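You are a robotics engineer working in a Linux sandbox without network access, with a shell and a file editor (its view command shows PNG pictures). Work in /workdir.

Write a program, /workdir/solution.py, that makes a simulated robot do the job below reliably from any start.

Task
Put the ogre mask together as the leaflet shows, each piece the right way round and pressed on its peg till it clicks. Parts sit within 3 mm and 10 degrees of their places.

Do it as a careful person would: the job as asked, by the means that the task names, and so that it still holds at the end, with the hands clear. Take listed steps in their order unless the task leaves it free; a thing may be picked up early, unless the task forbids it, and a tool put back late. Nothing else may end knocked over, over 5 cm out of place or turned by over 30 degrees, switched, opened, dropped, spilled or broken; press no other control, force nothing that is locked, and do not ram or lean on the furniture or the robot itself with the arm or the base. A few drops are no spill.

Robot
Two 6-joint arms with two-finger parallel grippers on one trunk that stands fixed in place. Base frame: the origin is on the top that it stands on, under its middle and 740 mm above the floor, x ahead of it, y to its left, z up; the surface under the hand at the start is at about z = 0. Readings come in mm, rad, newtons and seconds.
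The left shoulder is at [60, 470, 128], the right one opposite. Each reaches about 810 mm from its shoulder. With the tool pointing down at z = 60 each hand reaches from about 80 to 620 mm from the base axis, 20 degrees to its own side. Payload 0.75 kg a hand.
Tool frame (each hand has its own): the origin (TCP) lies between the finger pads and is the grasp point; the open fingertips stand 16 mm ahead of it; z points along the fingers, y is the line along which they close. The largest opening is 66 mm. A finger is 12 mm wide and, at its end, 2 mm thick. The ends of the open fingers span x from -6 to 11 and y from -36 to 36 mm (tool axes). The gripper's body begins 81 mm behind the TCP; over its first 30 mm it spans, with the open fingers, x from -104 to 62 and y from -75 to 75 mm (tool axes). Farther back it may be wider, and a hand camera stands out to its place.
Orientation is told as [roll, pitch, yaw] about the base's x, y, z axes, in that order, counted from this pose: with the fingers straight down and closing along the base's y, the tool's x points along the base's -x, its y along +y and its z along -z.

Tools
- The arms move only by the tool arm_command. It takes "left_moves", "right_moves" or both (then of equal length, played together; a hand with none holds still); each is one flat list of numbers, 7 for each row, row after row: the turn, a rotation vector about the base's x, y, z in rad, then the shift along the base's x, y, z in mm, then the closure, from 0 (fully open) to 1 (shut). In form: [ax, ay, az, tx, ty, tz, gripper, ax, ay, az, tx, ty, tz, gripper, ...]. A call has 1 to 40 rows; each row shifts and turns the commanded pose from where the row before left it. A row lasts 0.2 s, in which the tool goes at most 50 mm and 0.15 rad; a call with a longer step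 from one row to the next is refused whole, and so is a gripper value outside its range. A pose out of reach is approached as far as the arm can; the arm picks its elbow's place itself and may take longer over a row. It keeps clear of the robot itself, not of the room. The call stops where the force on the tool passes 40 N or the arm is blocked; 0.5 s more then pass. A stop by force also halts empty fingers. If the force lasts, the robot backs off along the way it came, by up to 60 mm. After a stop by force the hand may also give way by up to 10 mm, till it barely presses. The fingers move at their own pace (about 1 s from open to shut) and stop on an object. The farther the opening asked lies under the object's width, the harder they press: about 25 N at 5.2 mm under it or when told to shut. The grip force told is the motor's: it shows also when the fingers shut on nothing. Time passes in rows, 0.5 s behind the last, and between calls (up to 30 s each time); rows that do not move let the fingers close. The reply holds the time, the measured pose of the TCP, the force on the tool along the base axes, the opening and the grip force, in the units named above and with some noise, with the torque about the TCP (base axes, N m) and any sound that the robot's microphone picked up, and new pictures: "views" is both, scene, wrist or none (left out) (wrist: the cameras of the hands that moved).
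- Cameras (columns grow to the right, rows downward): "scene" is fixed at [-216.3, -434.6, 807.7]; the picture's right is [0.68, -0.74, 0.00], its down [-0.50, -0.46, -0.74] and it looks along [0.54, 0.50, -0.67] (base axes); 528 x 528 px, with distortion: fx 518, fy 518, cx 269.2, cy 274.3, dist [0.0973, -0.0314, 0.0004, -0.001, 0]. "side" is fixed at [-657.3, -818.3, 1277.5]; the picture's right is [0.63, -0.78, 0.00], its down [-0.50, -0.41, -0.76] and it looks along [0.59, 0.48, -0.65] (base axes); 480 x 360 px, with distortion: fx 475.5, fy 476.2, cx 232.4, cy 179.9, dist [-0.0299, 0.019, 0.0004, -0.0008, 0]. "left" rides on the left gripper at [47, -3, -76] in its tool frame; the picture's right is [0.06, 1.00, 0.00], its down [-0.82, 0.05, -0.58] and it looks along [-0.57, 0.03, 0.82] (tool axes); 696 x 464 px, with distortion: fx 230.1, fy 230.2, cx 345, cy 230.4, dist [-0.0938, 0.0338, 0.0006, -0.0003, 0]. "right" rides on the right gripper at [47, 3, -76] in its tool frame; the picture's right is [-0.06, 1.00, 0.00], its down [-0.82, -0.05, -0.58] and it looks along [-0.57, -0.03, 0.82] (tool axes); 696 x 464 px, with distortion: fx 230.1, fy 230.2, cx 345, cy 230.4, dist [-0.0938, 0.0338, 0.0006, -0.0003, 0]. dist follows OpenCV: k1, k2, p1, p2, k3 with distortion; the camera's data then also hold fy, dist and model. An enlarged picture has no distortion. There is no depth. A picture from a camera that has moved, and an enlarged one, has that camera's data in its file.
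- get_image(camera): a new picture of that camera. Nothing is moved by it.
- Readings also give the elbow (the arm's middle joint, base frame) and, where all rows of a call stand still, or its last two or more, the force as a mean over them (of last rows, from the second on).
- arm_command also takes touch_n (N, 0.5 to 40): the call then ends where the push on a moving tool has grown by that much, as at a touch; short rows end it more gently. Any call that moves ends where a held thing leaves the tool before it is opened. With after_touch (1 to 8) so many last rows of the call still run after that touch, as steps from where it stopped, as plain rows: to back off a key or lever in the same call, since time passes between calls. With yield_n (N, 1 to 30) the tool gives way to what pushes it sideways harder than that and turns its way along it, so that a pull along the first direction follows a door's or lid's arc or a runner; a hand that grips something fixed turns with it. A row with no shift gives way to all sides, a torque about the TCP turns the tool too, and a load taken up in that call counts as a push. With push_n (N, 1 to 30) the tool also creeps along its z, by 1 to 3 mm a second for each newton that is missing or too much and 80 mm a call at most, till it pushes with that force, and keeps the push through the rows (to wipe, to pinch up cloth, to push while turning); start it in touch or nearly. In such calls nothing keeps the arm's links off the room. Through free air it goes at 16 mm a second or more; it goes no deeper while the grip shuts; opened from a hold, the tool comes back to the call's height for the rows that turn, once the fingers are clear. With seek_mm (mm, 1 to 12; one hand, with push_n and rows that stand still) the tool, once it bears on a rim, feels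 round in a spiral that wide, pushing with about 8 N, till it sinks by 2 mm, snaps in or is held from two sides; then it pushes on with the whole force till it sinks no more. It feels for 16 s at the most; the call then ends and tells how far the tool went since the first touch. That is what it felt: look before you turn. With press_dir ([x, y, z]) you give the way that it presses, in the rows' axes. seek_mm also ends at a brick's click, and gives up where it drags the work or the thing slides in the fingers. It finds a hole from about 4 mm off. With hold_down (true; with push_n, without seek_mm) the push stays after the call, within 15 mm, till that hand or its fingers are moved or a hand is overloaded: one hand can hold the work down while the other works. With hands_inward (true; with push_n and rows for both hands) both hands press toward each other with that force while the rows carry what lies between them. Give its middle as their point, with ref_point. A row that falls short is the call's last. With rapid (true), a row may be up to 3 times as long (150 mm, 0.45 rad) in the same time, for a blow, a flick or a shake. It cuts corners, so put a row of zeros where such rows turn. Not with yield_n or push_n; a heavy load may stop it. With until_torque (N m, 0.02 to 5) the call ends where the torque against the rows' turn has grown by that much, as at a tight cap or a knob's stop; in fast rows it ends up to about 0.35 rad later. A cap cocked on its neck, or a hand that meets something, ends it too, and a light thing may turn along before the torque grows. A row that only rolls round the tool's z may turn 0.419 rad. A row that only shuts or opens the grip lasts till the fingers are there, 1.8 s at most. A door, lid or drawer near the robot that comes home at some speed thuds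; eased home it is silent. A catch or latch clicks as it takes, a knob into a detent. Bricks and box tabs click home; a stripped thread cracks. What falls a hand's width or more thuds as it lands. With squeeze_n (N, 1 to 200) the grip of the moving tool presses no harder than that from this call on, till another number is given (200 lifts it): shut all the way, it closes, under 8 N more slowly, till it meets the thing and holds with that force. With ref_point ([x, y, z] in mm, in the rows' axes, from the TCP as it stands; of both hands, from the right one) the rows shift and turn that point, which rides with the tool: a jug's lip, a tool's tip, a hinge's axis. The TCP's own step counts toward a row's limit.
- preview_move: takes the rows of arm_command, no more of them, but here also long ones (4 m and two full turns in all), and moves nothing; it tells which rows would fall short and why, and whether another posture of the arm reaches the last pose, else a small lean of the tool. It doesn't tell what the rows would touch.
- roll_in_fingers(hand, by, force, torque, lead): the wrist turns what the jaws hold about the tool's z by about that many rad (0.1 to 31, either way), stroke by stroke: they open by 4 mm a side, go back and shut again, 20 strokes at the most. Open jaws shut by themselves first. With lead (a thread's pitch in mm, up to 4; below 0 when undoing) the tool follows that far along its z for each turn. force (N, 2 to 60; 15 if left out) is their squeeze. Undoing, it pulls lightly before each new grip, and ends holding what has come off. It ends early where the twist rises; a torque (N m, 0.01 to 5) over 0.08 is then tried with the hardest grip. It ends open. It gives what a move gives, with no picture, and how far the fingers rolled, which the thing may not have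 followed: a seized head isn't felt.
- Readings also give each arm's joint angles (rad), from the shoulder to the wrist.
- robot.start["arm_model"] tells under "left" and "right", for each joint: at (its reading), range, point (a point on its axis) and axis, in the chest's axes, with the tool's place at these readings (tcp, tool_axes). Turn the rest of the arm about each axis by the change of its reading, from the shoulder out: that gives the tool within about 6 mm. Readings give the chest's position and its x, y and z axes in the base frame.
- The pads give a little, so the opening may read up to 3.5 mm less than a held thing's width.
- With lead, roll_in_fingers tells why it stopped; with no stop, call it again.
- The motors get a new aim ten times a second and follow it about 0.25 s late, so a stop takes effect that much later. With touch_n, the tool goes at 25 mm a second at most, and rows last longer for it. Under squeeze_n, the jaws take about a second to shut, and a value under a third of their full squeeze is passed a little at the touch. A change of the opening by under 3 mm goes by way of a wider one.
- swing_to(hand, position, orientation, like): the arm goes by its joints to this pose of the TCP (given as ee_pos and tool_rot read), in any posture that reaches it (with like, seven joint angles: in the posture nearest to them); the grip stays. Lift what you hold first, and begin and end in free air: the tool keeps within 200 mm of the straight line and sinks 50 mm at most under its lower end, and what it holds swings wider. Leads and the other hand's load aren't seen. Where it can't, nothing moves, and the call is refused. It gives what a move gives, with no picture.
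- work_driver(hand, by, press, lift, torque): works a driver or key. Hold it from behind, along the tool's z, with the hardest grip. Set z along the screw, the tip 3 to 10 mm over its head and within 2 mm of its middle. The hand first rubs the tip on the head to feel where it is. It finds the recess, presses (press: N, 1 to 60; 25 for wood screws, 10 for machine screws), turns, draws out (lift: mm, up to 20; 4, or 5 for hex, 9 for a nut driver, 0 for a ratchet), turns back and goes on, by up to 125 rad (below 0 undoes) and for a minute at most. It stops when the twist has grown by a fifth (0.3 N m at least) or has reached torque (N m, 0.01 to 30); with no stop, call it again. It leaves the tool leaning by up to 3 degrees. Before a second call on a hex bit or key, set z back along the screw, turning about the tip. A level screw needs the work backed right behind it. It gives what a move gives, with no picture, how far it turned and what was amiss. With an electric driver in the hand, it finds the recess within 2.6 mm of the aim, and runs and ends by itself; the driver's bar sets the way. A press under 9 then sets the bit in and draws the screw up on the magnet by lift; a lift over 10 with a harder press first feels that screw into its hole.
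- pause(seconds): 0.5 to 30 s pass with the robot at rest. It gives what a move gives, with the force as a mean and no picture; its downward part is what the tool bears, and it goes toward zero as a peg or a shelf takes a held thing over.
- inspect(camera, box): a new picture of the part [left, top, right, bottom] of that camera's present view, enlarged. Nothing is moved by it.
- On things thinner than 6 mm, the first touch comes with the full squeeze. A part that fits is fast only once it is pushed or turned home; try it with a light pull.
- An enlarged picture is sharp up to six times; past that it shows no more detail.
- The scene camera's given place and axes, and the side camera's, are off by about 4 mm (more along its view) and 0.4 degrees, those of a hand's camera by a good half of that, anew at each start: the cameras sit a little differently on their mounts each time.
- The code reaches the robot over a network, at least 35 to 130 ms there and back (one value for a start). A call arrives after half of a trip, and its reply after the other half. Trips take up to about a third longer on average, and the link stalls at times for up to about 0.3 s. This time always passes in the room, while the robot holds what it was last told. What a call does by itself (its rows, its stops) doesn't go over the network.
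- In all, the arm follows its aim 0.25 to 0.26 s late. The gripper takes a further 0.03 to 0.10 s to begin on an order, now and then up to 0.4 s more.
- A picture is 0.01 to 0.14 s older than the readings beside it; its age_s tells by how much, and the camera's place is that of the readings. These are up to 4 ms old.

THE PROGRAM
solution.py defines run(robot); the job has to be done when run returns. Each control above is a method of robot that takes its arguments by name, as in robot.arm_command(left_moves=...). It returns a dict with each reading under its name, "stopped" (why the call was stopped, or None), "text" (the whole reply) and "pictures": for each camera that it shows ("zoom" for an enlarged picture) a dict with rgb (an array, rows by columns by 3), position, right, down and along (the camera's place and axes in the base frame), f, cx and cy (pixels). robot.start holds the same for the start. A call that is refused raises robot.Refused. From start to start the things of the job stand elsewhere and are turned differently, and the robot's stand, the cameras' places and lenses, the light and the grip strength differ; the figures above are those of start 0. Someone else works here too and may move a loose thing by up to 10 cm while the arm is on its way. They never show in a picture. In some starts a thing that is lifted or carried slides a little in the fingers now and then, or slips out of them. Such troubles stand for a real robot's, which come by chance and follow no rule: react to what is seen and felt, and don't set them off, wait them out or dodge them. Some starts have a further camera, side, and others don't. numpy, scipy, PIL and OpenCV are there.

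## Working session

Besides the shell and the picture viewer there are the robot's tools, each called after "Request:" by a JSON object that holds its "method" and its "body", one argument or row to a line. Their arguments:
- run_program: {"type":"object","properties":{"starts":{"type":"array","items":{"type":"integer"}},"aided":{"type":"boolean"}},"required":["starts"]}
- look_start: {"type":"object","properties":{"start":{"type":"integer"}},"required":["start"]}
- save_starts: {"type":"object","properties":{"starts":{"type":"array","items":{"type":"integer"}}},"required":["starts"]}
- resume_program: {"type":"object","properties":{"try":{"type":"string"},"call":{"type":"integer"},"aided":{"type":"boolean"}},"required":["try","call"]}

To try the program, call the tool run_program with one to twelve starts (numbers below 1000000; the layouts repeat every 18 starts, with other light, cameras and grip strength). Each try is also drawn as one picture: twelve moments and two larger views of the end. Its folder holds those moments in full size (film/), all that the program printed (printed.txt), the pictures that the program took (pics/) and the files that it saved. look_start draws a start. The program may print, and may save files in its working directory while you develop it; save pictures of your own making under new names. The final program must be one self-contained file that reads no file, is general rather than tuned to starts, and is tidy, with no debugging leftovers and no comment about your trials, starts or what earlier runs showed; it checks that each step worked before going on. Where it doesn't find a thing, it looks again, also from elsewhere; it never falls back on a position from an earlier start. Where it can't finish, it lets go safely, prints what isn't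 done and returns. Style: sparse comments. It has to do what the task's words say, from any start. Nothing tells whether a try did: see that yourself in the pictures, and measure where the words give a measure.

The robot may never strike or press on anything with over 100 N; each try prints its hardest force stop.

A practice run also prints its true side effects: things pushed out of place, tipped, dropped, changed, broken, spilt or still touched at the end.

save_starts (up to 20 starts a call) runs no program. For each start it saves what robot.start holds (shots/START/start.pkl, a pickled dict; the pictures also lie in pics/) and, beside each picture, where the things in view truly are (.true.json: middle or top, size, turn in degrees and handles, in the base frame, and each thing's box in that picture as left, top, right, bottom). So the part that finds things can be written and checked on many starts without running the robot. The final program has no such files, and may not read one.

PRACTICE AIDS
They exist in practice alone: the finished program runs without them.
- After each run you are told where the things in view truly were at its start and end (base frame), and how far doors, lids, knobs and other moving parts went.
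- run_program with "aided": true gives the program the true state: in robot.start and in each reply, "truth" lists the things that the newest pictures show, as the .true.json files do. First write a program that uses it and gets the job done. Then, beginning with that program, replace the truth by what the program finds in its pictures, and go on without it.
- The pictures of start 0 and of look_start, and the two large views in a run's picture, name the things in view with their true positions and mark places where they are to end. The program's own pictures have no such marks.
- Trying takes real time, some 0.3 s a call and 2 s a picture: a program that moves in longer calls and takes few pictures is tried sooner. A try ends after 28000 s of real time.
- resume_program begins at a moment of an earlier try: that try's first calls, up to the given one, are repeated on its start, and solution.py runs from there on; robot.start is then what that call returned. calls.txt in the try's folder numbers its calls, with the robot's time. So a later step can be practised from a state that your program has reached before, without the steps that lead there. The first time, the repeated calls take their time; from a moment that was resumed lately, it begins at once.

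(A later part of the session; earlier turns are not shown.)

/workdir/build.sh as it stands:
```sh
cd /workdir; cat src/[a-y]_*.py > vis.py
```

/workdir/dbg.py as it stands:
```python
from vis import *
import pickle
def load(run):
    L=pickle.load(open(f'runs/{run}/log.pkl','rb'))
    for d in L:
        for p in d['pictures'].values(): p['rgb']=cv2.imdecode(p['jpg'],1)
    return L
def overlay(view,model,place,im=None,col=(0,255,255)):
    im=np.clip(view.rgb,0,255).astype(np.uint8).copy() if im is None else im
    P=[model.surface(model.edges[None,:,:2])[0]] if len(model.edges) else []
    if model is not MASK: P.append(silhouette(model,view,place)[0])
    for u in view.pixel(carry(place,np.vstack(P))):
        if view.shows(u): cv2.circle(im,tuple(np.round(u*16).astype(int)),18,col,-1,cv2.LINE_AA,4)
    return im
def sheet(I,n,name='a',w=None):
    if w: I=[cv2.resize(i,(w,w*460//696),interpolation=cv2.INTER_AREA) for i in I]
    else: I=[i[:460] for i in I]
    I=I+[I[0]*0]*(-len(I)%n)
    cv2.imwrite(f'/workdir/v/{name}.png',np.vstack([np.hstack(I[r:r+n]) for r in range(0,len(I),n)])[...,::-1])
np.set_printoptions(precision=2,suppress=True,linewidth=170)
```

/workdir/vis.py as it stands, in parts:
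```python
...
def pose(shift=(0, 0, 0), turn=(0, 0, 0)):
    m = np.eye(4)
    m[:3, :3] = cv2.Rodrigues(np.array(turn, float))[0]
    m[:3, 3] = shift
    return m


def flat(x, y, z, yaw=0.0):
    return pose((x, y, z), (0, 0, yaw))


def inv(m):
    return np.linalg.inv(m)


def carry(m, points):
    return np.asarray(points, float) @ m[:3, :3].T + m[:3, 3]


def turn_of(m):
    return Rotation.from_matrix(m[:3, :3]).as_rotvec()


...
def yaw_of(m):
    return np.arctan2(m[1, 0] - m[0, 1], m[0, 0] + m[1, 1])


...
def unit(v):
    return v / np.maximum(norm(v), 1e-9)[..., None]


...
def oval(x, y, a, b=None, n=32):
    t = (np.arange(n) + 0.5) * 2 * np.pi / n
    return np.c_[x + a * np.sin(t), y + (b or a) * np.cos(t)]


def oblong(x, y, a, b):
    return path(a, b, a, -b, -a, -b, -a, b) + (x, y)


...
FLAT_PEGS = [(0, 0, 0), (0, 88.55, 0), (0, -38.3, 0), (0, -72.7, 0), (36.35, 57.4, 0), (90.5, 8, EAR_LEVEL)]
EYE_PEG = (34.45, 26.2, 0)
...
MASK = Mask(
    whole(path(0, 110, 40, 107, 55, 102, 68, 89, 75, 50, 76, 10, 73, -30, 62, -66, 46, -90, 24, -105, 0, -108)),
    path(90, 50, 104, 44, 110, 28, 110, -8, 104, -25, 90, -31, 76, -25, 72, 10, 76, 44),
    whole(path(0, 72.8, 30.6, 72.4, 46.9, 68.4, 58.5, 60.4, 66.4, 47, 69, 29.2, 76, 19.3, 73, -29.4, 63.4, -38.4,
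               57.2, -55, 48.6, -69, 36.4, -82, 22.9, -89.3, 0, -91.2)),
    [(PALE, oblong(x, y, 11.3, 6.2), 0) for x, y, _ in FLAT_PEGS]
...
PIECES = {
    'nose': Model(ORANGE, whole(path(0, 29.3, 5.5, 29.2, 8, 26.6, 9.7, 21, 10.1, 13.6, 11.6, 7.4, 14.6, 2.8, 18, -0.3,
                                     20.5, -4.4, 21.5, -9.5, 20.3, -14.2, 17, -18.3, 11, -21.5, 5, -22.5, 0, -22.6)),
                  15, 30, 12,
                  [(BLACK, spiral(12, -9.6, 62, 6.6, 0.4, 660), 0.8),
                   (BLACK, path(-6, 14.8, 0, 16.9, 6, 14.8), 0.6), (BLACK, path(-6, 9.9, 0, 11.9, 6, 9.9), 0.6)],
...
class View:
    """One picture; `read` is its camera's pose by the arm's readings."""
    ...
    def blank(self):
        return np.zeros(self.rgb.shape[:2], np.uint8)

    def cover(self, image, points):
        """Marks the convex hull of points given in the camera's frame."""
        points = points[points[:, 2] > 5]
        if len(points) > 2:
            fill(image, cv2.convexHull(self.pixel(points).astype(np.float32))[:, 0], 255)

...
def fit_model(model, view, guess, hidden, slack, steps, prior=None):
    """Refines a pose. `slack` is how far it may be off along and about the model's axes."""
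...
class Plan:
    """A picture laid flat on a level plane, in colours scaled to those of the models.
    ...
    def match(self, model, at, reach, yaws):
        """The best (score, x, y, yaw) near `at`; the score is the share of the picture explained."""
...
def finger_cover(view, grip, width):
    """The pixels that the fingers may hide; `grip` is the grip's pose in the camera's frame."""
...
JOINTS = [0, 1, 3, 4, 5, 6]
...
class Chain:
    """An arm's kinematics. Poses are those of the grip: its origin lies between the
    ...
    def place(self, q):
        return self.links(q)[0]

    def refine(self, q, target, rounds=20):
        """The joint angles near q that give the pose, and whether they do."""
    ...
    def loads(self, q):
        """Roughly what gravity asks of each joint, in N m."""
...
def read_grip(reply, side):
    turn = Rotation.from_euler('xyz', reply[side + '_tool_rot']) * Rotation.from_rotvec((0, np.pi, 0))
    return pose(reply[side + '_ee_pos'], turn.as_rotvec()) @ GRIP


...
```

```bash
cd /workdir && cat >> dbg.py <<'EOF'
import json,glob
NM = {'carved nose': 'nose', 'round eye': 'eye', 'gilt diadem': 'diadem', 'fanged mouth': 'mouth', 'brow jewel': 'jewel', 'ogre mask': 'mask'}
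def truth(i):
    tr={(NM.get(t['name'],t['name']),*t['centre'][:2],t.get('yaw')) for f in glob.glob(f'/workdir/shots/{i%18}/pics/*.true.json') for t in json.load(open(f))['things'] if 'centre' in t}
    out=[]
    for n,x,y,a in sorted(tr,key=lambda t:t[:3]):
        if n=='mask': out.append((n,flat(x,y,30,np.radians(a))))
        elif n in PIECES:
            m=PIECES[n]; c=(m.outline.max(0)+m.outline.min(0))/2; out.append((n,flat(x,y,0,np.radians(a))@flat(-c[0],-c[1],0)))
    return out
PEGS=[np.array(p)*(s,1,1) for p in FLAT_PEGS+[EYE_PEG] for s in (1,-1)]
def hid(v,place,h=None):
    h=v.blank() if h is None else h.copy()
    for p in PEGS:
        o=oval(0,0,5.2,n=12) if abs(p[0])==EYE_PEG[0] else oblong(0,0,7.1,3.5)
        v.cover(h,carry(place,np.vstack([np.c_[o,0*o[:,0]],np.c_[o*.8,0*o[:,0]+8]])+p))
    return h
EOF
cat > k2.py <<'EOF'
from dbg import *
import sys,time
for st in (0,13):
    L=load(f'008_start{st}'); T=truth(st); M=[p for n,p in T if n=='mask'][0]; out=[]; I=[]
    for d,z in zip(L,L[1:]):
        if z['call']!='inspect': continue
        side=z['kw']['camera']; w=View(d['pictures'][side]); v=View(z['pictures']['zoom']); G=read_grip(d,side)
        hw=finger_cover(w,inv(w.read)@G,66); hv=finger_cover(v,inv(v.read)@G,66); t0=time.time()
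        pl=Plan(w,w.read,hw,(M[0,3]-220,M[0,3]+220,M[1,3]-220,M[1,3]+220),30,3.0)
        s,x,y,a=pl.match(MASK,M[:2,3],70,yaw_of(M)+np.radians(np.arange(-14,15,2)))
        g=inv(v.read)@flat(x,y,30,a)
        f=fit_model(MASK,v,g,hv,[20,20,20,.1,.1,.1],[(2.5,6),(2,5),(1.2,5),(.8,4)])
        f=fit_model(MASK,v,f.place,hid(v,f.place,hv),[20,20,20,.1,.1,.1],[(.8,3),(.5,3),(.4,3)])
        e=v.read@f.place@inv(M)
        print(d['tag'],round(s,2),round(f.share,2),round(f.count),(v.read@f.place)[:3,3]-M[:3,3],np.degrees(turn_of(e)),round(time.time()-t0,2), (inv(w.read)@v.read)[:3,3], np.degrees(turn_of(inv(w.read)@v.read)))
        c=Chain(L[0],side); q=c.refine(np.array(d[side+'_joint angles'])[JOINTS],G)[0]
        out.append((side,q,inv(G)@w.read,f.place,f.firmness,f.share,inv(w.read)@v.read)); I.append(overlay(v,MASK,f.place))
    pickle.dump((L[0],M,out),open(f'cal{st}.pkl','wb')); sheet(I[::3],5,f'c{st}',380)
EOF
bash build.sh; python3 k2.py | cut -c1-150
```

```text
right0 0.43 0.97 901 [-18.62 -15.98   6.12] [-0.73  5.48  1.57] 1.49 [-0.  0. -0.] [ 0. -0. -0.]
right1 0.48 0.98 662 [ -4.42 -29.95   3.48] [-3.43  4.44  0.88] 0.5 [-0.03 -0.07 -0.06] [-0.  0.  0.]
right2 0.44 0.95 667 [ -8.18 -28.91  -3.89] [-2.92  4.5   2.35] 0.52 [0. 0. 0.] [-0.  0.  0.]
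right3 0.65 0.95 864 [ -2.5  -26.17  -6.02] [-2.96  4.36 -0.23] 0.51 [0. 0. 0.] [-0.  0. -0.]
right4 0.59 0.93 732 [ -4.41 -35.     2.88] [-3.82  4.1   0.66] 0.49 [ 0.2  -0.14 -0.01] [ 0.   -0.02 -0.01]
right5 0.37 0.95 728 [  0.52 -25.53  -7.04] [-3.13  3.9   0.23] 0.49 [ 0.  0. -0.] [-0.  0.  0.]
right6 0.76 0.98 969 [-21.28 -24.16   0.47] [-1.64  5.58  1.46] 0.49 [-0. -0.  0.] [ 0. -0.  0.]
right7 0.5 0.93 691 [ -6.76 -29.68 -10.03] [-3.38  4.44  0.66] 0.49 [ 0. -0.  0.] [-0.   -0.   -0.01]
right8 0.72 0.98 822 [-14.18 -20.43   2.8 ] [-1.65  5.05  1.28] 0.49 [0.07 0.06 0.04] [ 0.  0. -0.]
right9 0.58 0.98 864 [-13.08 -31.41 -18.65] [-3.11  4.53 -0.26] 0.49 [ 0. -0.  0.] [ 0. -0. -0.]
right10 0.56 0.95 828 [  3.72 -40.44  -9.1 ] [-4.47  2.84 -1.1 ] 0.49 [ 0. -0. -0.] [-0. -0.  0.]
right11 0.82 0.98 976 [-22.06 -16.67   7.79] [-0.13  5.51  2.94] 0.49 [-0.  0.  0.] [0. 0. 0.]
right12 0.51 0.98 884 [ -8.02 -16.75   5.14] [-1.15  5.17  1.6 ] 0.5 [ 0.06 -0.1  -0.09] [-0.04 -0.04  0.02]
right13 0.66 0.95 810 [ -5.75 -26.73  -1.05] [-3.37  4.7   0.6 ] 0.49 [-0. -0. -0.] [0. 0. 0.]
right14 0.42 0.98 941 [-12.28 -21.83   7.6 ] [-1.5   5.04  2.15] 0.49 [0. 0. 0.] [0. 0. 0.]
right15 0.75 0.99 843 [-11.5  -27.42  -2.89] [-2.62  5.01  0.58] 0.49 [-0.  0. -0.] [0.01 0.01 0.01]
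right16 0.52 0.97 752 [ -9.45 -30.08 -12.62] [-3.33  4.32  1.31] 0.49 [-0.  0. -0.] [ 0.  0. -0.]
right17 0.64 0.94 781 [-19.33 -24.54 -10.3 ] [-2.13  5.14  1.9 ] 0.49 [-0. -0.  0.] [-0.   -0.01 -0.  ]
right18 0.36 0.96 818 [-14.83 -17.73   9.64] [-1.22  5.76  0.95] 0.49 [-0.  0.  0.] [ 0. -0. -0.]
right19 0.7 0.96 849 [ -5.15 -21.18   1.4 ] [-2.2   5.01  0.36] 0.49 [-0.  0.  0.] [0. 0. 0.]
right20 0.74 0.94 879 [-32.14  -7.16  -5.46] [0.02 4.72 3.42] 0.51 [-0.04 -0.05 -0.08] [0. 0. 0.]
right21 0.39 0.94 568 [-10.25 -18.47  -3.77] [-1.78  5.41  0.02] 0.52 [0.02 0.07 0.06] [-0.    0.01  0.  ]
left0 0.23 0.88 487 [-18.37  -5.79  -8.51] [-1.58  3.58  0.76] 0.49 [ 0.27 -0.01  0.09] [ 0.01 -0.11  0.13]
left1 0.38 0.94 606 [-16.18 -14.31  14.71] [-3.9   2.26  0.25] 0.52 [ 0. -0.  0.] [-0.    0.01 -0.  ]
left2 -0.06 0.94 424 [-15.19 -10.77  -0.96] [-2.63  3.11  0.99] 0.53 [0. 0. 0.] [-0.   -0.01 -0.  ]
left3 0.7 0.96 935 [-22.64 -16.88  10.94] [-3.48  2.6  -0.05] 0.56 [ 0. -0.  0.] [-0. -0. -0.]
left4 0.12 0.82 499 [-22.6  -16.31  13.03] [-3.56  2.68  0.16] 0.54 [ 0.  0. -0.] [ 0. -0. -0.]
left5 -0.12 0.06 31 [ 31.79 -30.12   3.65] [ 2.18  1.14 17.94] 0.49 [0. 0. 0.] [-0.  0. -0.]
left6 -1.0 0.14 23 [-2.83  5.62 -5.33] [-2.96 -6.09 97.23] 0.48 [0. 0. 0.] [-0. -0.  0.]
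left7 0.53 0.77 640 [ -6.48 -12.91  20.91] [-4.22  1.81  1.57] 0.49 [0. 0. 0.] [-0.  0. -0.]
left8 0.01 0.07 38 [-18.2   -0.92   3.46] [-0.57 -2.13 -7.94] 0.48 [-0.04 -0.07 -0.06] [ 0. -0. -0.]
left9 0.71 0.96 898 [-11.19 -14.22  10.44] [-3.25  2.31  1.17] 0.49 [0. 0. 0.] [-0.01 -0.01 -0.01]
left10 -1.0 0.01 1 [-3.18 -1.16  3.37] [-0.56 -0.53 98.83] 0.48 [ 0. -0. -0.] [ 0.  0. -0.]
left11 0.31 0.86 416 [ -0.88 -13.92  18.99] [-3.74  1.9   1.89] 0.48 [-0. -0. -0.] [ 0.  0. -0.]
left12 0.43 0.1 77 [ 24.83 -33.69  11.95] [ 4.61 -0.53 17.33] 0.53 [-0.   -0.1   0.03] [ 0.  0. -0.]
left13 0.44 0.85 555 [ -7.28 -14.13  15.7 ] [-3.82  1.98  1.27] 0.48 [0.06 0.05 0.06] [-0.  0. -0.]
left14 0.55 0.93 861 [-14.01  -8.25  17.  ] [-3.8   1.98  0.06] 0.48 [ 0.  0. -0.] [ 0. -0.  0.]
left15 -0.27 0.15 65 [0.87 6.76 6.69] [-2.56 -2.84  6.72] 0.48 [-0.  0.  0.] [ 0.  0. -0.]
left16 0.31 0.07 47 [-8.13  5.72  7.68] [-0.25 -5.7  -2.02] 0.48 [-0.  0.  0.] [-0. -0. -0.]
left17 -0.17 0.07 40 [ 18.68 -24.31  -2.9 ] [ 1.77 -1.82 16.37] 0.49 [-0.  0.  0.] [0.   0.01 0.01]
left18 0.56 0.91 768 [-16.01  -8.87   4.54] [-3.28  2.88 -0.41] 0.48 [0. 0. 0.] [-0. -0. -0.]
left19 0.52 0.94 574 [-14.77 -13.59   8.73] [-3.14  2.87  1.12] 0.5 [-0.  0.  0.] [ 0. -0.  0.]
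left20 0.47 0.19 140 [ -9.3  -11.55  12.46] [ 2.83  0.76 11.67] 0.5 [ 0.01 -0.07  0.07] [0.01 0.02 0.  ]
left21 -1.0 0.0 0 [-0.  0.  0.] [ 0.  0. 99.] 0.47 [0. 0. 0.] [ 0. -0. -0.]
right0 0.53 0.96 906 [ -8.29 -15.95   5.55] [-1.13  3.67  2.07] 0.54 [-0.  0. -0.] [ 0. -0.  0.]
right1 0.58 0.94 664 [  5.   -19.96   6.  ] [-3.    2.65  1.68] 0.53 [0. 0. 0.] [-0.  0.  0.]
right2 0.75 0.99 877 [  1.96 -19.19   0.17] [-2.24  2.49  2.62] 0.49 [ 0.01  0.05 -0.09] [-0. -0.  0.]
right3 0.39 0.98 633 [  1.66 -18.88  -2.05] [-3.01  2.52  1.  ] 0.49 [ 0.  0. -0.] [-0. -0. -0.]
right4 0.73 0.97 785 [  6.42 -24.26   5.98] [-3.39  2.29  1.44] 0.49 [ 0. -0.  0.] [-0.  0. -0.]
right5 0.65 0.99 994 [-10.56 -19.7    3.17] [-1.42  3.68  2.1 ] 0.49 [0. 0. 0.] [ 0. -0.  0.]
right6 0.74 0.98 880 [ -1.12 -19.53  -4.76] [-2.89  2.75  1.66] 0.49 [0. 0. 0.] [-0. -0.  0.]
right7 0.4 0.85 648 [-17.12   0.86   8.27] [1.06 3.55 2.69] 0.49 [ 0. -0.  0.] [ 0.  0. -0.]
right8 0.49 0.97 929 [ -3.25 -23.41 -11.55] [-3.29  2.58  0.69] 0.51 [ 0.1   0.01 -0.01] [0. 0. 0.]
right9 0.73 0.97 892 [  7.08 -23.53  -4.12] [-4.04  1.66  0.36] 0.58 [0. 0. 0.] [-0. -0.  0.]
right10 0.63 0.99 1022 [-11.66 -13.8    6.84] [-0.02  3.65  2.93] 0.49 [-0.05  0.08  0.02] [-0. -0.  0.]
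right11 0.65 0.99 1016 [-14.95  -8.4    1.78] [-0.15  2.97  3.01] 0.48 [-0.  0. -0.] [0. 0. 0.]
right12 0.42 0.93 771 [  1.32 -15.33   5.96] [-1.37  3.24  2.12] 0.48 [-0.  0.  0.] [ 0. -0. -0.]
right13 0.61 0.94 804 [  6.87 -11.37   3.08] [-1.76  2.89  2.55] 0.52 [ 0. -0.  0.] [ 0.  0. -0.]
right14 0.73 0.96 790 [  2.44 -15.19   2.39] [-2.88  3.36  1.39] 0.5 [ 0.01 -0.05 -0.08] [ 0. -0.  0.]
right15 0.32 0.93 760 [  0.06 -18.76   7.36] [-1.57  3.16  2.43] 0.49 [0. 0. 0.] [ 0. -0. -0.]
right16 0.73 0.98 891 [ -2.16 -18.79  -5.44] [-2.73  2.59  2.02] 0.49 [ 0.  0. -0.] [ 0.  0. -0.]
right17 0.78 0.98 976 [ -9.51 -17.93  -5.28] [-2.04  3.11  2.33] 0.49 [ 0. -0.  0.] [-0.01  0.   -0.  ]
right18 0.7 0.98 993 [ -6.31 -14.45   2.97] [-1.45  3.49  2.17] 0.5 [-0.  0.  0.] [ 0.  0. -0.]
right19 0.18 0.89 562 [ -4.93 -16.09   8.94] [-1.62  3.53  1.61] 0.54 [ 0.09 -0.04 -0.03] [0.01 0.01 0.  ]
right20 0.52 0.94 757 [  0.94 -17.1    4.13] [-2.17  3.3   1.49] 0.49 [0. 0. 0.] [ 0. -0. -0.]
right21 0.59 0.98 986 [-11.28 -12.68   3.75] [-0.79  3.58  2.57] 0.49 [-0.  0.  0.] [ 0. -0. -0.]
left0 0.41 0.93 533 [10.93  3.86 -0.86] [-0.58  2.1   2.87] 0.61 [ 0.08 -0.04 -0.04] [0. 0. 0.]
left1 -0.06 0.79 396 [ 0.56 -4.85  6.38] [0.09 2.77 2.11] 0.5 [ 0. -0.  0.] [-0.  0. -0.]
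left2 0.27 0.93 499 [ 7.63  5.65 -2.05] [0.24 2.08 2.5 ] 0.49 [ 0.1  -0.01 -0.01] [0. 0. 0.]
left3 0.71 0.9 871 [-1.47 -1.62  1.44] [0.05 2.66 2.06] 0.49 [ 0. -0.  0.] [-0.  0. -0.]
left4 -1.0 0.16 33 [ 3.07  2.52 -6.19] [  2.57  -2.87 103.22] 0.49 [-0.  0.  0.] [-0. -0. -0.]
left5 -1.0 0.21 24 [-3.88 -0.95  5.93] [  0.47  -1.36 103.62] 0.48 [-0.09 -0.04 -0.03] [ 0. -0.  0.]
left6 -0.83 0.07 27 [-18.    13.41   3.61] [ -3.22  -4.52 -11.66] 0.49 [0. 0. 0.] [-0.  0.  0.]
left7 0.6 0.79 729 [-0.68 -4.55  7.02] [0.09 3.04 1.62] 0.49 [0. 0. 0.] [-0. -0.  0.]
left8 0.73 0.91 788 [-3.43 -2.6   2.67] [-0.41  3.45  1.76] 0.49 [-0.  0.  0.] [-0. -0.  0.]
left9 0.57 0.79 703 [ 0.49  2.63 -0.26] [0.94 2.32 1.58] 0.49 [ 0. -0.  0.] [-0.   -0.03  0.  ]
left10 0.69 0.87 755 [-1.85  4.44 -0.52] [1.02 2.69 1.56] 0.49 [-0.  0.  0.] [ 0.  0. -0.]
left11 -1.0 0.0 0 [0. 0. 0.] [  0.   0. 104.] 0.41 [ 0.  0. -0.] [ 0. -0.  0.]
left12 0.51 0.75 602 [-1.53 -7.31  1.11] [-1.02  3.51  1.01] 0.48 [ 0.  0. -0.] [0.01 0.   0.  ]
left13 0.66 0.84 759 [ 1.01 -3.33  5.04] [0.25 2.31 1.97] 0.49 [-0. -0.  0.] [ 0. -0.  0.]
left14 -1.0 0.23 9 [-1.36  6.8  -6.28] [ -3.12  -1.98 101.84] 0.49 [0. 0. 0.] [ 0.  0. -0.]
left15 0.07 0.1 61 [24.94 12.82 -4.5 ] [ 0.54 -6.14 14.44] 0.49 [0. 0. 0.] [0. 0. 0.]
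left16 -0.99 0.13 38 [18.94 44.61  2.81] [-3.55  2.29  3.08] 0.48 [-0.1  -0.01 -0.03] [ 0.    0.01 -0.01]
left17 0.69 0.87 738 [-0.47  1.45  3.05] [0.64 2.32 1.81] 0.48 [-0. -0.  0.] [-0.  0.  0.]
left18 0.06 0.9 410 [ 6.34  0.16 -0.7 ] [-0.2   2.63  2.51] 0.48 [-0.  0.  0.] [-0.  0.  0.]
left19 -1.0 0.0 0 [ 3.59 -2.21  0.71] [ -0.1   -0.14 103.75] 0.47 [0. 0. 0.] [ 0.  0. -0.]
left20 -1.0 0.16 35 [10.03  3.08  5.6 ] [  1.2    3.   107.27] 0.48 [ 0. -0. -0.] [0. 0. 0.]
left21 0.58 0.82 664 [0.9  1.27 3.12] [0.74 1.97 1.75] 0.49 [ 0.  0. -0.] [ 0. -0.  0.]
```

```bash
cd /workdir && cat > k3.py <<'EOF'
from dbg import *
from scipy.optimize import least_squares
import sys
for st in (0,13):
    S,M,out=pickle.load(open(f'cal{st}.pkl','rb'))
    for side in ('right','left'):
        c=Chain(S,side); D=[o for o in out if o[0]==side and o[5]>.75]
        Ld=[c.loads(o[1]) for o in D]
        for mode in ('off','off+sag','off+sag+back'):
            def res(x,show=False):
                R=[]; MM=M@pose(x[24:27],x[27:30]/100)
                for o,ld in zip(D,Ld):
                    q=o[1]+x[:6]/100+(x[6:12]/100*ld if 'sag' in mode else 0)+(x[12:18]/100*np.tanh(ld/.02) if 'back' in mode else 0)
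                    eye=c.place(q)@o[2]@pose(x[18:21],x[21:24]/100)@o[6]
                    e=inv(MM)@eye@o[3]; R.append(np.r_[e[:3,3]/.5,turn_of(e)/.002])
                R=np.array(R)
                if show: print(st,side,len(D),mode,'rms',R.std(0)*[.5,.5,.5,.115,.115,.115],'\n   off',x[:6]*.573,'sag',x[6:12]*.573,'back',x[12:18]*.573,'\n   mount',x[18:21],x[21:24]*.573,'mask',x[24:27],x[27:30]*.573)
                return np.r_[R.ravel(),x[:6]/4,x[6:12]/[1,1,1,10,10,1],x[12:18]/1,x[18:21]/2,x[21:24]/.5,x[24:27]/[.5,.5,1],x[27:]/[.05,.05,.6]]
            r=least_squares(res,np.zeros(30)); res(r.x,True)
EOF
python3 k3.py
```

```text
0 right 22 off rms [0.65 0.82 0.84 0.12 0.12 0.05] 
   off [ 2.48  0.55  0.04 -2.95 -5.01  2.19] sag [ 0.  0. -0.  0.  0. -0.] back [ 0.  0.  0. -0.  0.  0.] 
   mount [ 1.87  0.51 -0.24] [-0.11 -0.02 -0.01] mask [-4.13  2.6  -0.96] [-0.17  0.09  2.02]
0 right 22 off+sag rms [0.6  0.99 0.71 0.11 0.09 0.05] 
   off [ 2.49  0.03  1.57 -2.97 -4.98  2.14] sag [-0.    0.05 -0.36  0.13 -0.07 -0.01] back [ 0.  0.  0. -0. -0.  0.] 
   mount [ 1.87  1.26 -0.98] [-0.09  0.01  0.01] mask [-3.12  2.13  0.57] [-0.16  0.08  2.08]
0 right 22 off+sag+back rms [0.61 0.93 0.7  0.1  0.1  0.05] 
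   off [ 2.51 -0.03  1.58 -2.96 -4.91  2.14] sag [ 0.    0.06 -0.4   0.74  0.33 -0.01] back [ 0.   -0.    0.1  -0.11 -0.06 -0.02] 
   mount [ 1.85  1.14 -0.8 ] [-0.09  0.01  0.02] mask [-3.05  2.1   0.7 ] [-0.15  0.07  2.09]
0 left 12 off rms [0.52 0.67 0.66 0.08 0.07 0.07] 
   off [ 0.91  0.52 -0.14 -4.06  0.86  1.  ] sag [-0.  0. -0. -0.  0.  0.] back [ 0.  0. -0.  0.  0. -0.] 
   mount [ 2.41  1.06 -3.18] [0.25 0.2  0.07] mask [-2.45 -1.73 -2.59] [ 0.03 -0.03  0.8 ]
0 left 12 off+sag rms [0.58 0.64 0.37 0.12 0.05 0.07] 
   off [ 0.95  1.3   0.06 -4.1   0.97  0.97] sag [-0.   -0.07 -0.16 -0.13  0.14  0.18] back [ 0.  0.  0. -0. -0.  0.] 
   mount [ 2.91  1.16 -3.55] [0.22 0.13 0.01] mask [-1.52 -1.12 -2.51] [ 0.03 -0.03  0.73]
0 left 12 off+sag+back rms [0.43 0.55 0.4  0.14 0.05 0.09] 
   off [ 0.96  1.18 -0.35 -4.09  0.89  1.08] sag [-0.   -0.06 -0.03 -0.31 -0.39  0.02] back [ 0.    0.07 -0.02  0.03  0.08  0.13] 
   mount [ 2.72  1.49 -3.81] [0.24 0.16 0.03] mask [-1.37 -1.05 -2.57] [ 0.02 -0.03  0.82]
13 right 22 off rms [0.62 0.74 0.7  0.1  0.09 0.06] 
   off [ 2.12  0.19 -0.   -1.54 -3.45  3.09] sag [-0. -0.  0.  0. -0. -0.] back [-0.  0. -0. -0. -0. -0.] 
   mount [ 1.2   2.05 -0.95] [-0.03 -0.01  0.  ] mask [-5.21  1.85  0.27] [-0.1   0.03  1.23]
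13 right 22 off+sag rms [0.67 0.89 0.61 0.08 0.09 0.06] 
   off [ 2.12 -0.35  0.51 -1.55 -3.44  3.07] sag [-0.    0.06 -0.08  0.25  0.11  0.03] back [ 0. -0. -0. -0. -0. -0.] 
   mount [ 1.23  2.01 -0.91] [-0.   -0.01  0.  ] mask [-4.31  1.61  0.5 ] [-0.1   0.02  1.26]
13 right 22 off+sag+back rms [0.69 0.85 0.63 0.09 0.09 0.05] 
   off [ 2.13 -0.36  0.62 -1.55 -3.39  3.07] sag [-0.    0.06 -0.13  0.57  0.46 -0.01] back [-0.   -0.02  0.04 -0.05 -0.05  0.03] 
   mount [ 1.25  1.97 -0.84] [-0.01 -0.01  0.  ] mask [-4.25  1.6   0.63] [-0.09  0.02  1.26]
13 left 12 off rms [0.41 0.73 0.82 0.08 0.09 0.05] 
   off [ 0.75  0.12  0.36 -1.51 -1.78 -2.1 ] sag [-0. -0.  0.  0. -0.  0.] back [-0.  0. -0. -0.  0.  0.] 
   mount [-0.43 -0.56 -2.37] [0.04 0.24 0.22] mask [ 1.57  1.05 -1.07] [-0.05 -0.05 -0.51]
13 left 12 off+sag rms [0.41 0.75 0.66 0.09 0.1  0.04] 
   off [ 0.72 -0.1   1.76 -1.49 -1.78 -2.15] sag [ 0.    0.01 -0.34  0.19  0.02 -0.09] back [ 0. -0. -0. -0.  0. -0.] 
   mount [-0.48 -0.33 -2.65] [0.05 0.27 0.23] mask [ 1.04  0.74 -0.51] [-0.05 -0.04 -0.53]
13 left 12 off+sag+back rms [0.4  0.74 0.65 0.07 0.11 0.06] 
   off [ 0.74 -0.08  1.62 -1.49 -1.73 -2.1 ] sag [ 0.    0.01 -0.34 -0.13  0.01 -0.01] back [-0.   -0.01  0.1   0.06 -0.   -0.08] 
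   mount [-0.51 -0.5  -2.58] [0.06 0.28 0.24] mask [ 1.06  0.75 -0.44] [-0.05 -0.04 -0.5 ]
```

```bash
cd /workdir && cat > k4.py <<'EOF'
from dbg import *
from scipy.optimize import least_squares
import sys,copy
for st in (0,13):
    S,M,out=pickle.load(open(f'cal{st}.pkl','rb'))
    for side in ('right','left'):
        c0=Chain(S,side); D=[o for o in out if o[0]==side and o[5]>.75]
        for mode in ('free','scale','scale gain','scale geo'):
            def res(x,show=False):
                R=[]; MM=M@pose(x[24:27],x[27:30]/100); c=copy.copy(c0)
                if 'geo' in mode:
                    sh=np.cumsum(x[31:49].reshape(6,3),0); c.points=c0.points+sh; c.rest=pose(sh[-1])@c0.rest; c.axes=unit(c0.axes+x[49:67].reshape(6,3)/100)
                for o in D:
                    q=o[1]+x[:6]/100+(x[6:12]/100*(o[1]-c.home) if 'gain' in mode else 0)
                    eye=c.place(q)@o[2]@pose(x[18:21],x[21:24]/100)@o[6]; p=o[3].copy()
                    if 'scale' in mode: p[:3,3]*=1+x[30]/100
                    e=inv(MM)@eye@p; R.append(np.r_[e[:3,3]/.5,turn_of(e)/.002])
                R=np.array(R)
                if show: print(st,side,len(D),mode,'rms',R.std(0)*[.5,.5,.5,.115,.115,.115],'scale',x[30].round(2),'\n   off',x[:6]*.573,'gain',x[6:12],'mount',x[18:21],x[21:24]*.573,'mask',x[24:27],x[27:30]*.573)
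                return np.r_[R.ravel(),x[:6]/4,x[6:12]/2,x[12:18]/1,x[18:21]/2,x[21:24]/.5,x[24:27]/[20,20,1],x[27:30]/[.05,.05,5],x[30]/3,x[31:49]/2,x[49:]/.5]
            r=least_squares(res,np.zeros(67)); res(r.x,True)
EOF
python3 k4.py
```

```text
0 right 22 free rms [0.69 0.64 0.78 0.11 0.12 0.05] scale 0.0 
   off [ 0.92  0.83 -0.32 -2.96 -4.97  2.08] gain [-0.  0. -0. -0.  0. -0.] mount [1.77 0.22 0.33] [-0.1  -0.01 -0.  ] mask [-0.54 14.38 -1.57] [-0.14  0.1   0.57]
0 right 22 scale rms [0.64 0.41 0.67 0.11 0.12 0.05] scale -0.8 
   off [ 0.93  0.67 -0.08 -2.97 -5.04  2.12] gain [ 0. -0.  0.  0.  0. -0.] mount [1.67 0.08 1.71] [-0.11 -0.02 -0.  ] mask [ 0.45 13.84 -0.97] [-0.15  0.1   0.55]
0 right 22 scale gain rms [0.62 0.46 0.68 0.1  0.09 0.05] scale -0.73 
   off [ 0.88  0.38  0.13 -2.99 -4.99  2.09] gain [ 0.14  0.58  0.21 -0.25  0.07  0.05] mount [1.64 0.01 1.89] [-0.09 -0.01  0.01] mask [ 1.35 13.3  -0.85] [-0.14  0.09  0.6 ]
0 right 22 scale geo rms [0.22 0.22 0.22 0.09 0.09 0.04] scale -0.81 
   off [ 1.01  0.05 -0.2  -3.13 -4.9   2.13] gain [ 0. -0. -0. -0. -0.  0.] mount [1.54 0.57 1.06] [-0.07  0.02  0.03] mask [-0.84 11.73 -0.27] [-0.01  0.01  0.63]
0 left 12 free rms [0.47 0.61 0.4  0.08 0.06 0.07] scale 0.0 
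   off [ 0.75  0.16  0.27 -4.09  0.87  0.97] gain [-0.  0. -0.  0.  0. -0.] mount [ 2.37  0.8  -3.51] [0.22 0.16 0.04] mask [-5.23 -1.99 -2.02] [ 0.02 -0.02  0.93]
0 left 12 scale rms [0.22 0.26 0.2  0.08 0.07 0.08] scale -0.96 
   off [ 0.77  0.14  0.19 -4.08  1.    0.95] gain [ 0.  0. -0. -0.  0. -0.] mount [ 2.32  0.3  -2.  ] [0.22 0.15 0.04] mask [-7.11 -2.76 -0.74] [ 0.01 -0.01  0.88]
0 left 12 scale gain rms [0.18 0.25 0.19 0.08 0.06 0.07] scale -0.98 
   off [ 0.79  0.21  0.04 -4.08  1.1   0.9 ] gain [-0.05 -0.14 -0.09 -0.25 -0.07 -0.11] mount [ 2.41  0.32 -1.71] [0.21 0.15 0.04] mask [-6.88 -2.55 -0.49] [ 0.01 -0.01  0.89]
0 left 12 scale geo rms [0.14 0.19 0.2  0.04 0.03 0.06] scale -0.8 
   off [ 0.74  0.23  0.14 -4.17  1.11  0.97] gain [ 0. -0. -0.  0. -0.  0.] mount [ 2.21 -0.27 -1.14] [ 0.11  0.09 -0.  ] mask [-5.99 -2.14 -0.17] [ 0.   -0.01  0.95]
13 right 22 free rms [0.61 0.47 0.6  0.09 0.09 0.05] scale 0.0 
   off [ 0.8   0.54 -0.43 -1.55 -3.43  2.97] gain [ 0.  0.  0.  0. -0. -0.] mount [ 1.05  1.66 -0.31] [-0.03 -0.02  0.03] mask [-4.9  11.05 -0.73] [-0.09  0.05  0.02]
13 right 22 scale rms [0.32 0.23 0.44 0.09 0.09 0.05] scale -0.85 
   off [ 0.8   0.39 -0.21 -1.53 -3.47  2.99] gain [-0. -0. -0.  0. -0.  0.] mount [0.94 1.49 1.11] [-0.03 -0.03  0.03] mask [-4.21 10.78  0.08] [-0.1   0.04 -0.  ]
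13 right 22 scale gain rms [0.34 0.24 0.45 0.08 0.08 0.06] scale -1.04 
   off [ 0.8   0.23  0.1  -1.54 -3.54  2.98] gain [-0.04  0.1  -0.19 -0.17 -0.06  0.  ] mount [0.94 1.51 1.25] [-0.02 -0.02  0.03] mask [-3.38 10.56  0.4 ] [-0.1   0.04  0.  ]
13 right 22 scale geo rms [0.12 0.14 0.19 0.08 0.09 0.04] scale -0.84 
   off [ 0.72  0.36 -0.25 -1.74 -3.37  2.9 ] gain [ 0.  0.  0.  0. -0. -0.] mount [0.98 1.42 1.24] [-0.03 -0.    0.03] mask [-4.39 10.52 -0.04] [-0.01  0.   -0.11]
13 left 12 free rms [0.37 0.57 0.71 0.08 0.1  0.04] scale 0.0 
   off [ 0.45  0.42  0.03 -1.48 -1.79 -2.05] gain [0. 0. 0. 0. 0. 0.] mount [-0.33 -0.24 -2.4 ] [0.05 0.27 0.23] mask [ 1.24  5.17 -1.41] [-0.05 -0.06 -0.16]
13 left 12 scale rms [0.41 0.36 0.64 0.08 0.1  0.04] scale -0.7 
   off [ 0.48  0.38  0.07 -1.48 -1.75 -2.06] gain [ 0. -0.  0.  0. -0.  0.] mount [-0.36 -0.32 -1.59] [0.05 0.28 0.24] mask [-0.33  4.62 -0.37] [-0.06 -0.05 -0.2 ]
13 left 12 scale gain rms [0.29 0.35 0.59 0.08 0.1  0.07] scale -0.21 
   off [ 0.43  0.39 -0.17 -1.48 -1.47 -2.17] gain [ 0.23  0.48  0.62 -0.01  0.49 -0.08] mount [-0.27  0.15 -2.19] [0.08 0.28 0.24] mask [0.77 5.   0.09] [-0.05 -0.04 -0.22]
13 left 12 scale geo rms [0.16 0.17 0.17 0.06 0.06 0.04] scale -0.71 
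   off [ 0.47  0.35 -0.08 -1.65 -1.53 -2.03] gain [-0. -0. -0. -0.  0. -0.] mount [-0.12 -0.76 -0.9 ] [-0.04  0.11  0.12] mask [0.6  3.8  0.01] [-0.01 -0.01 -0.15]
```

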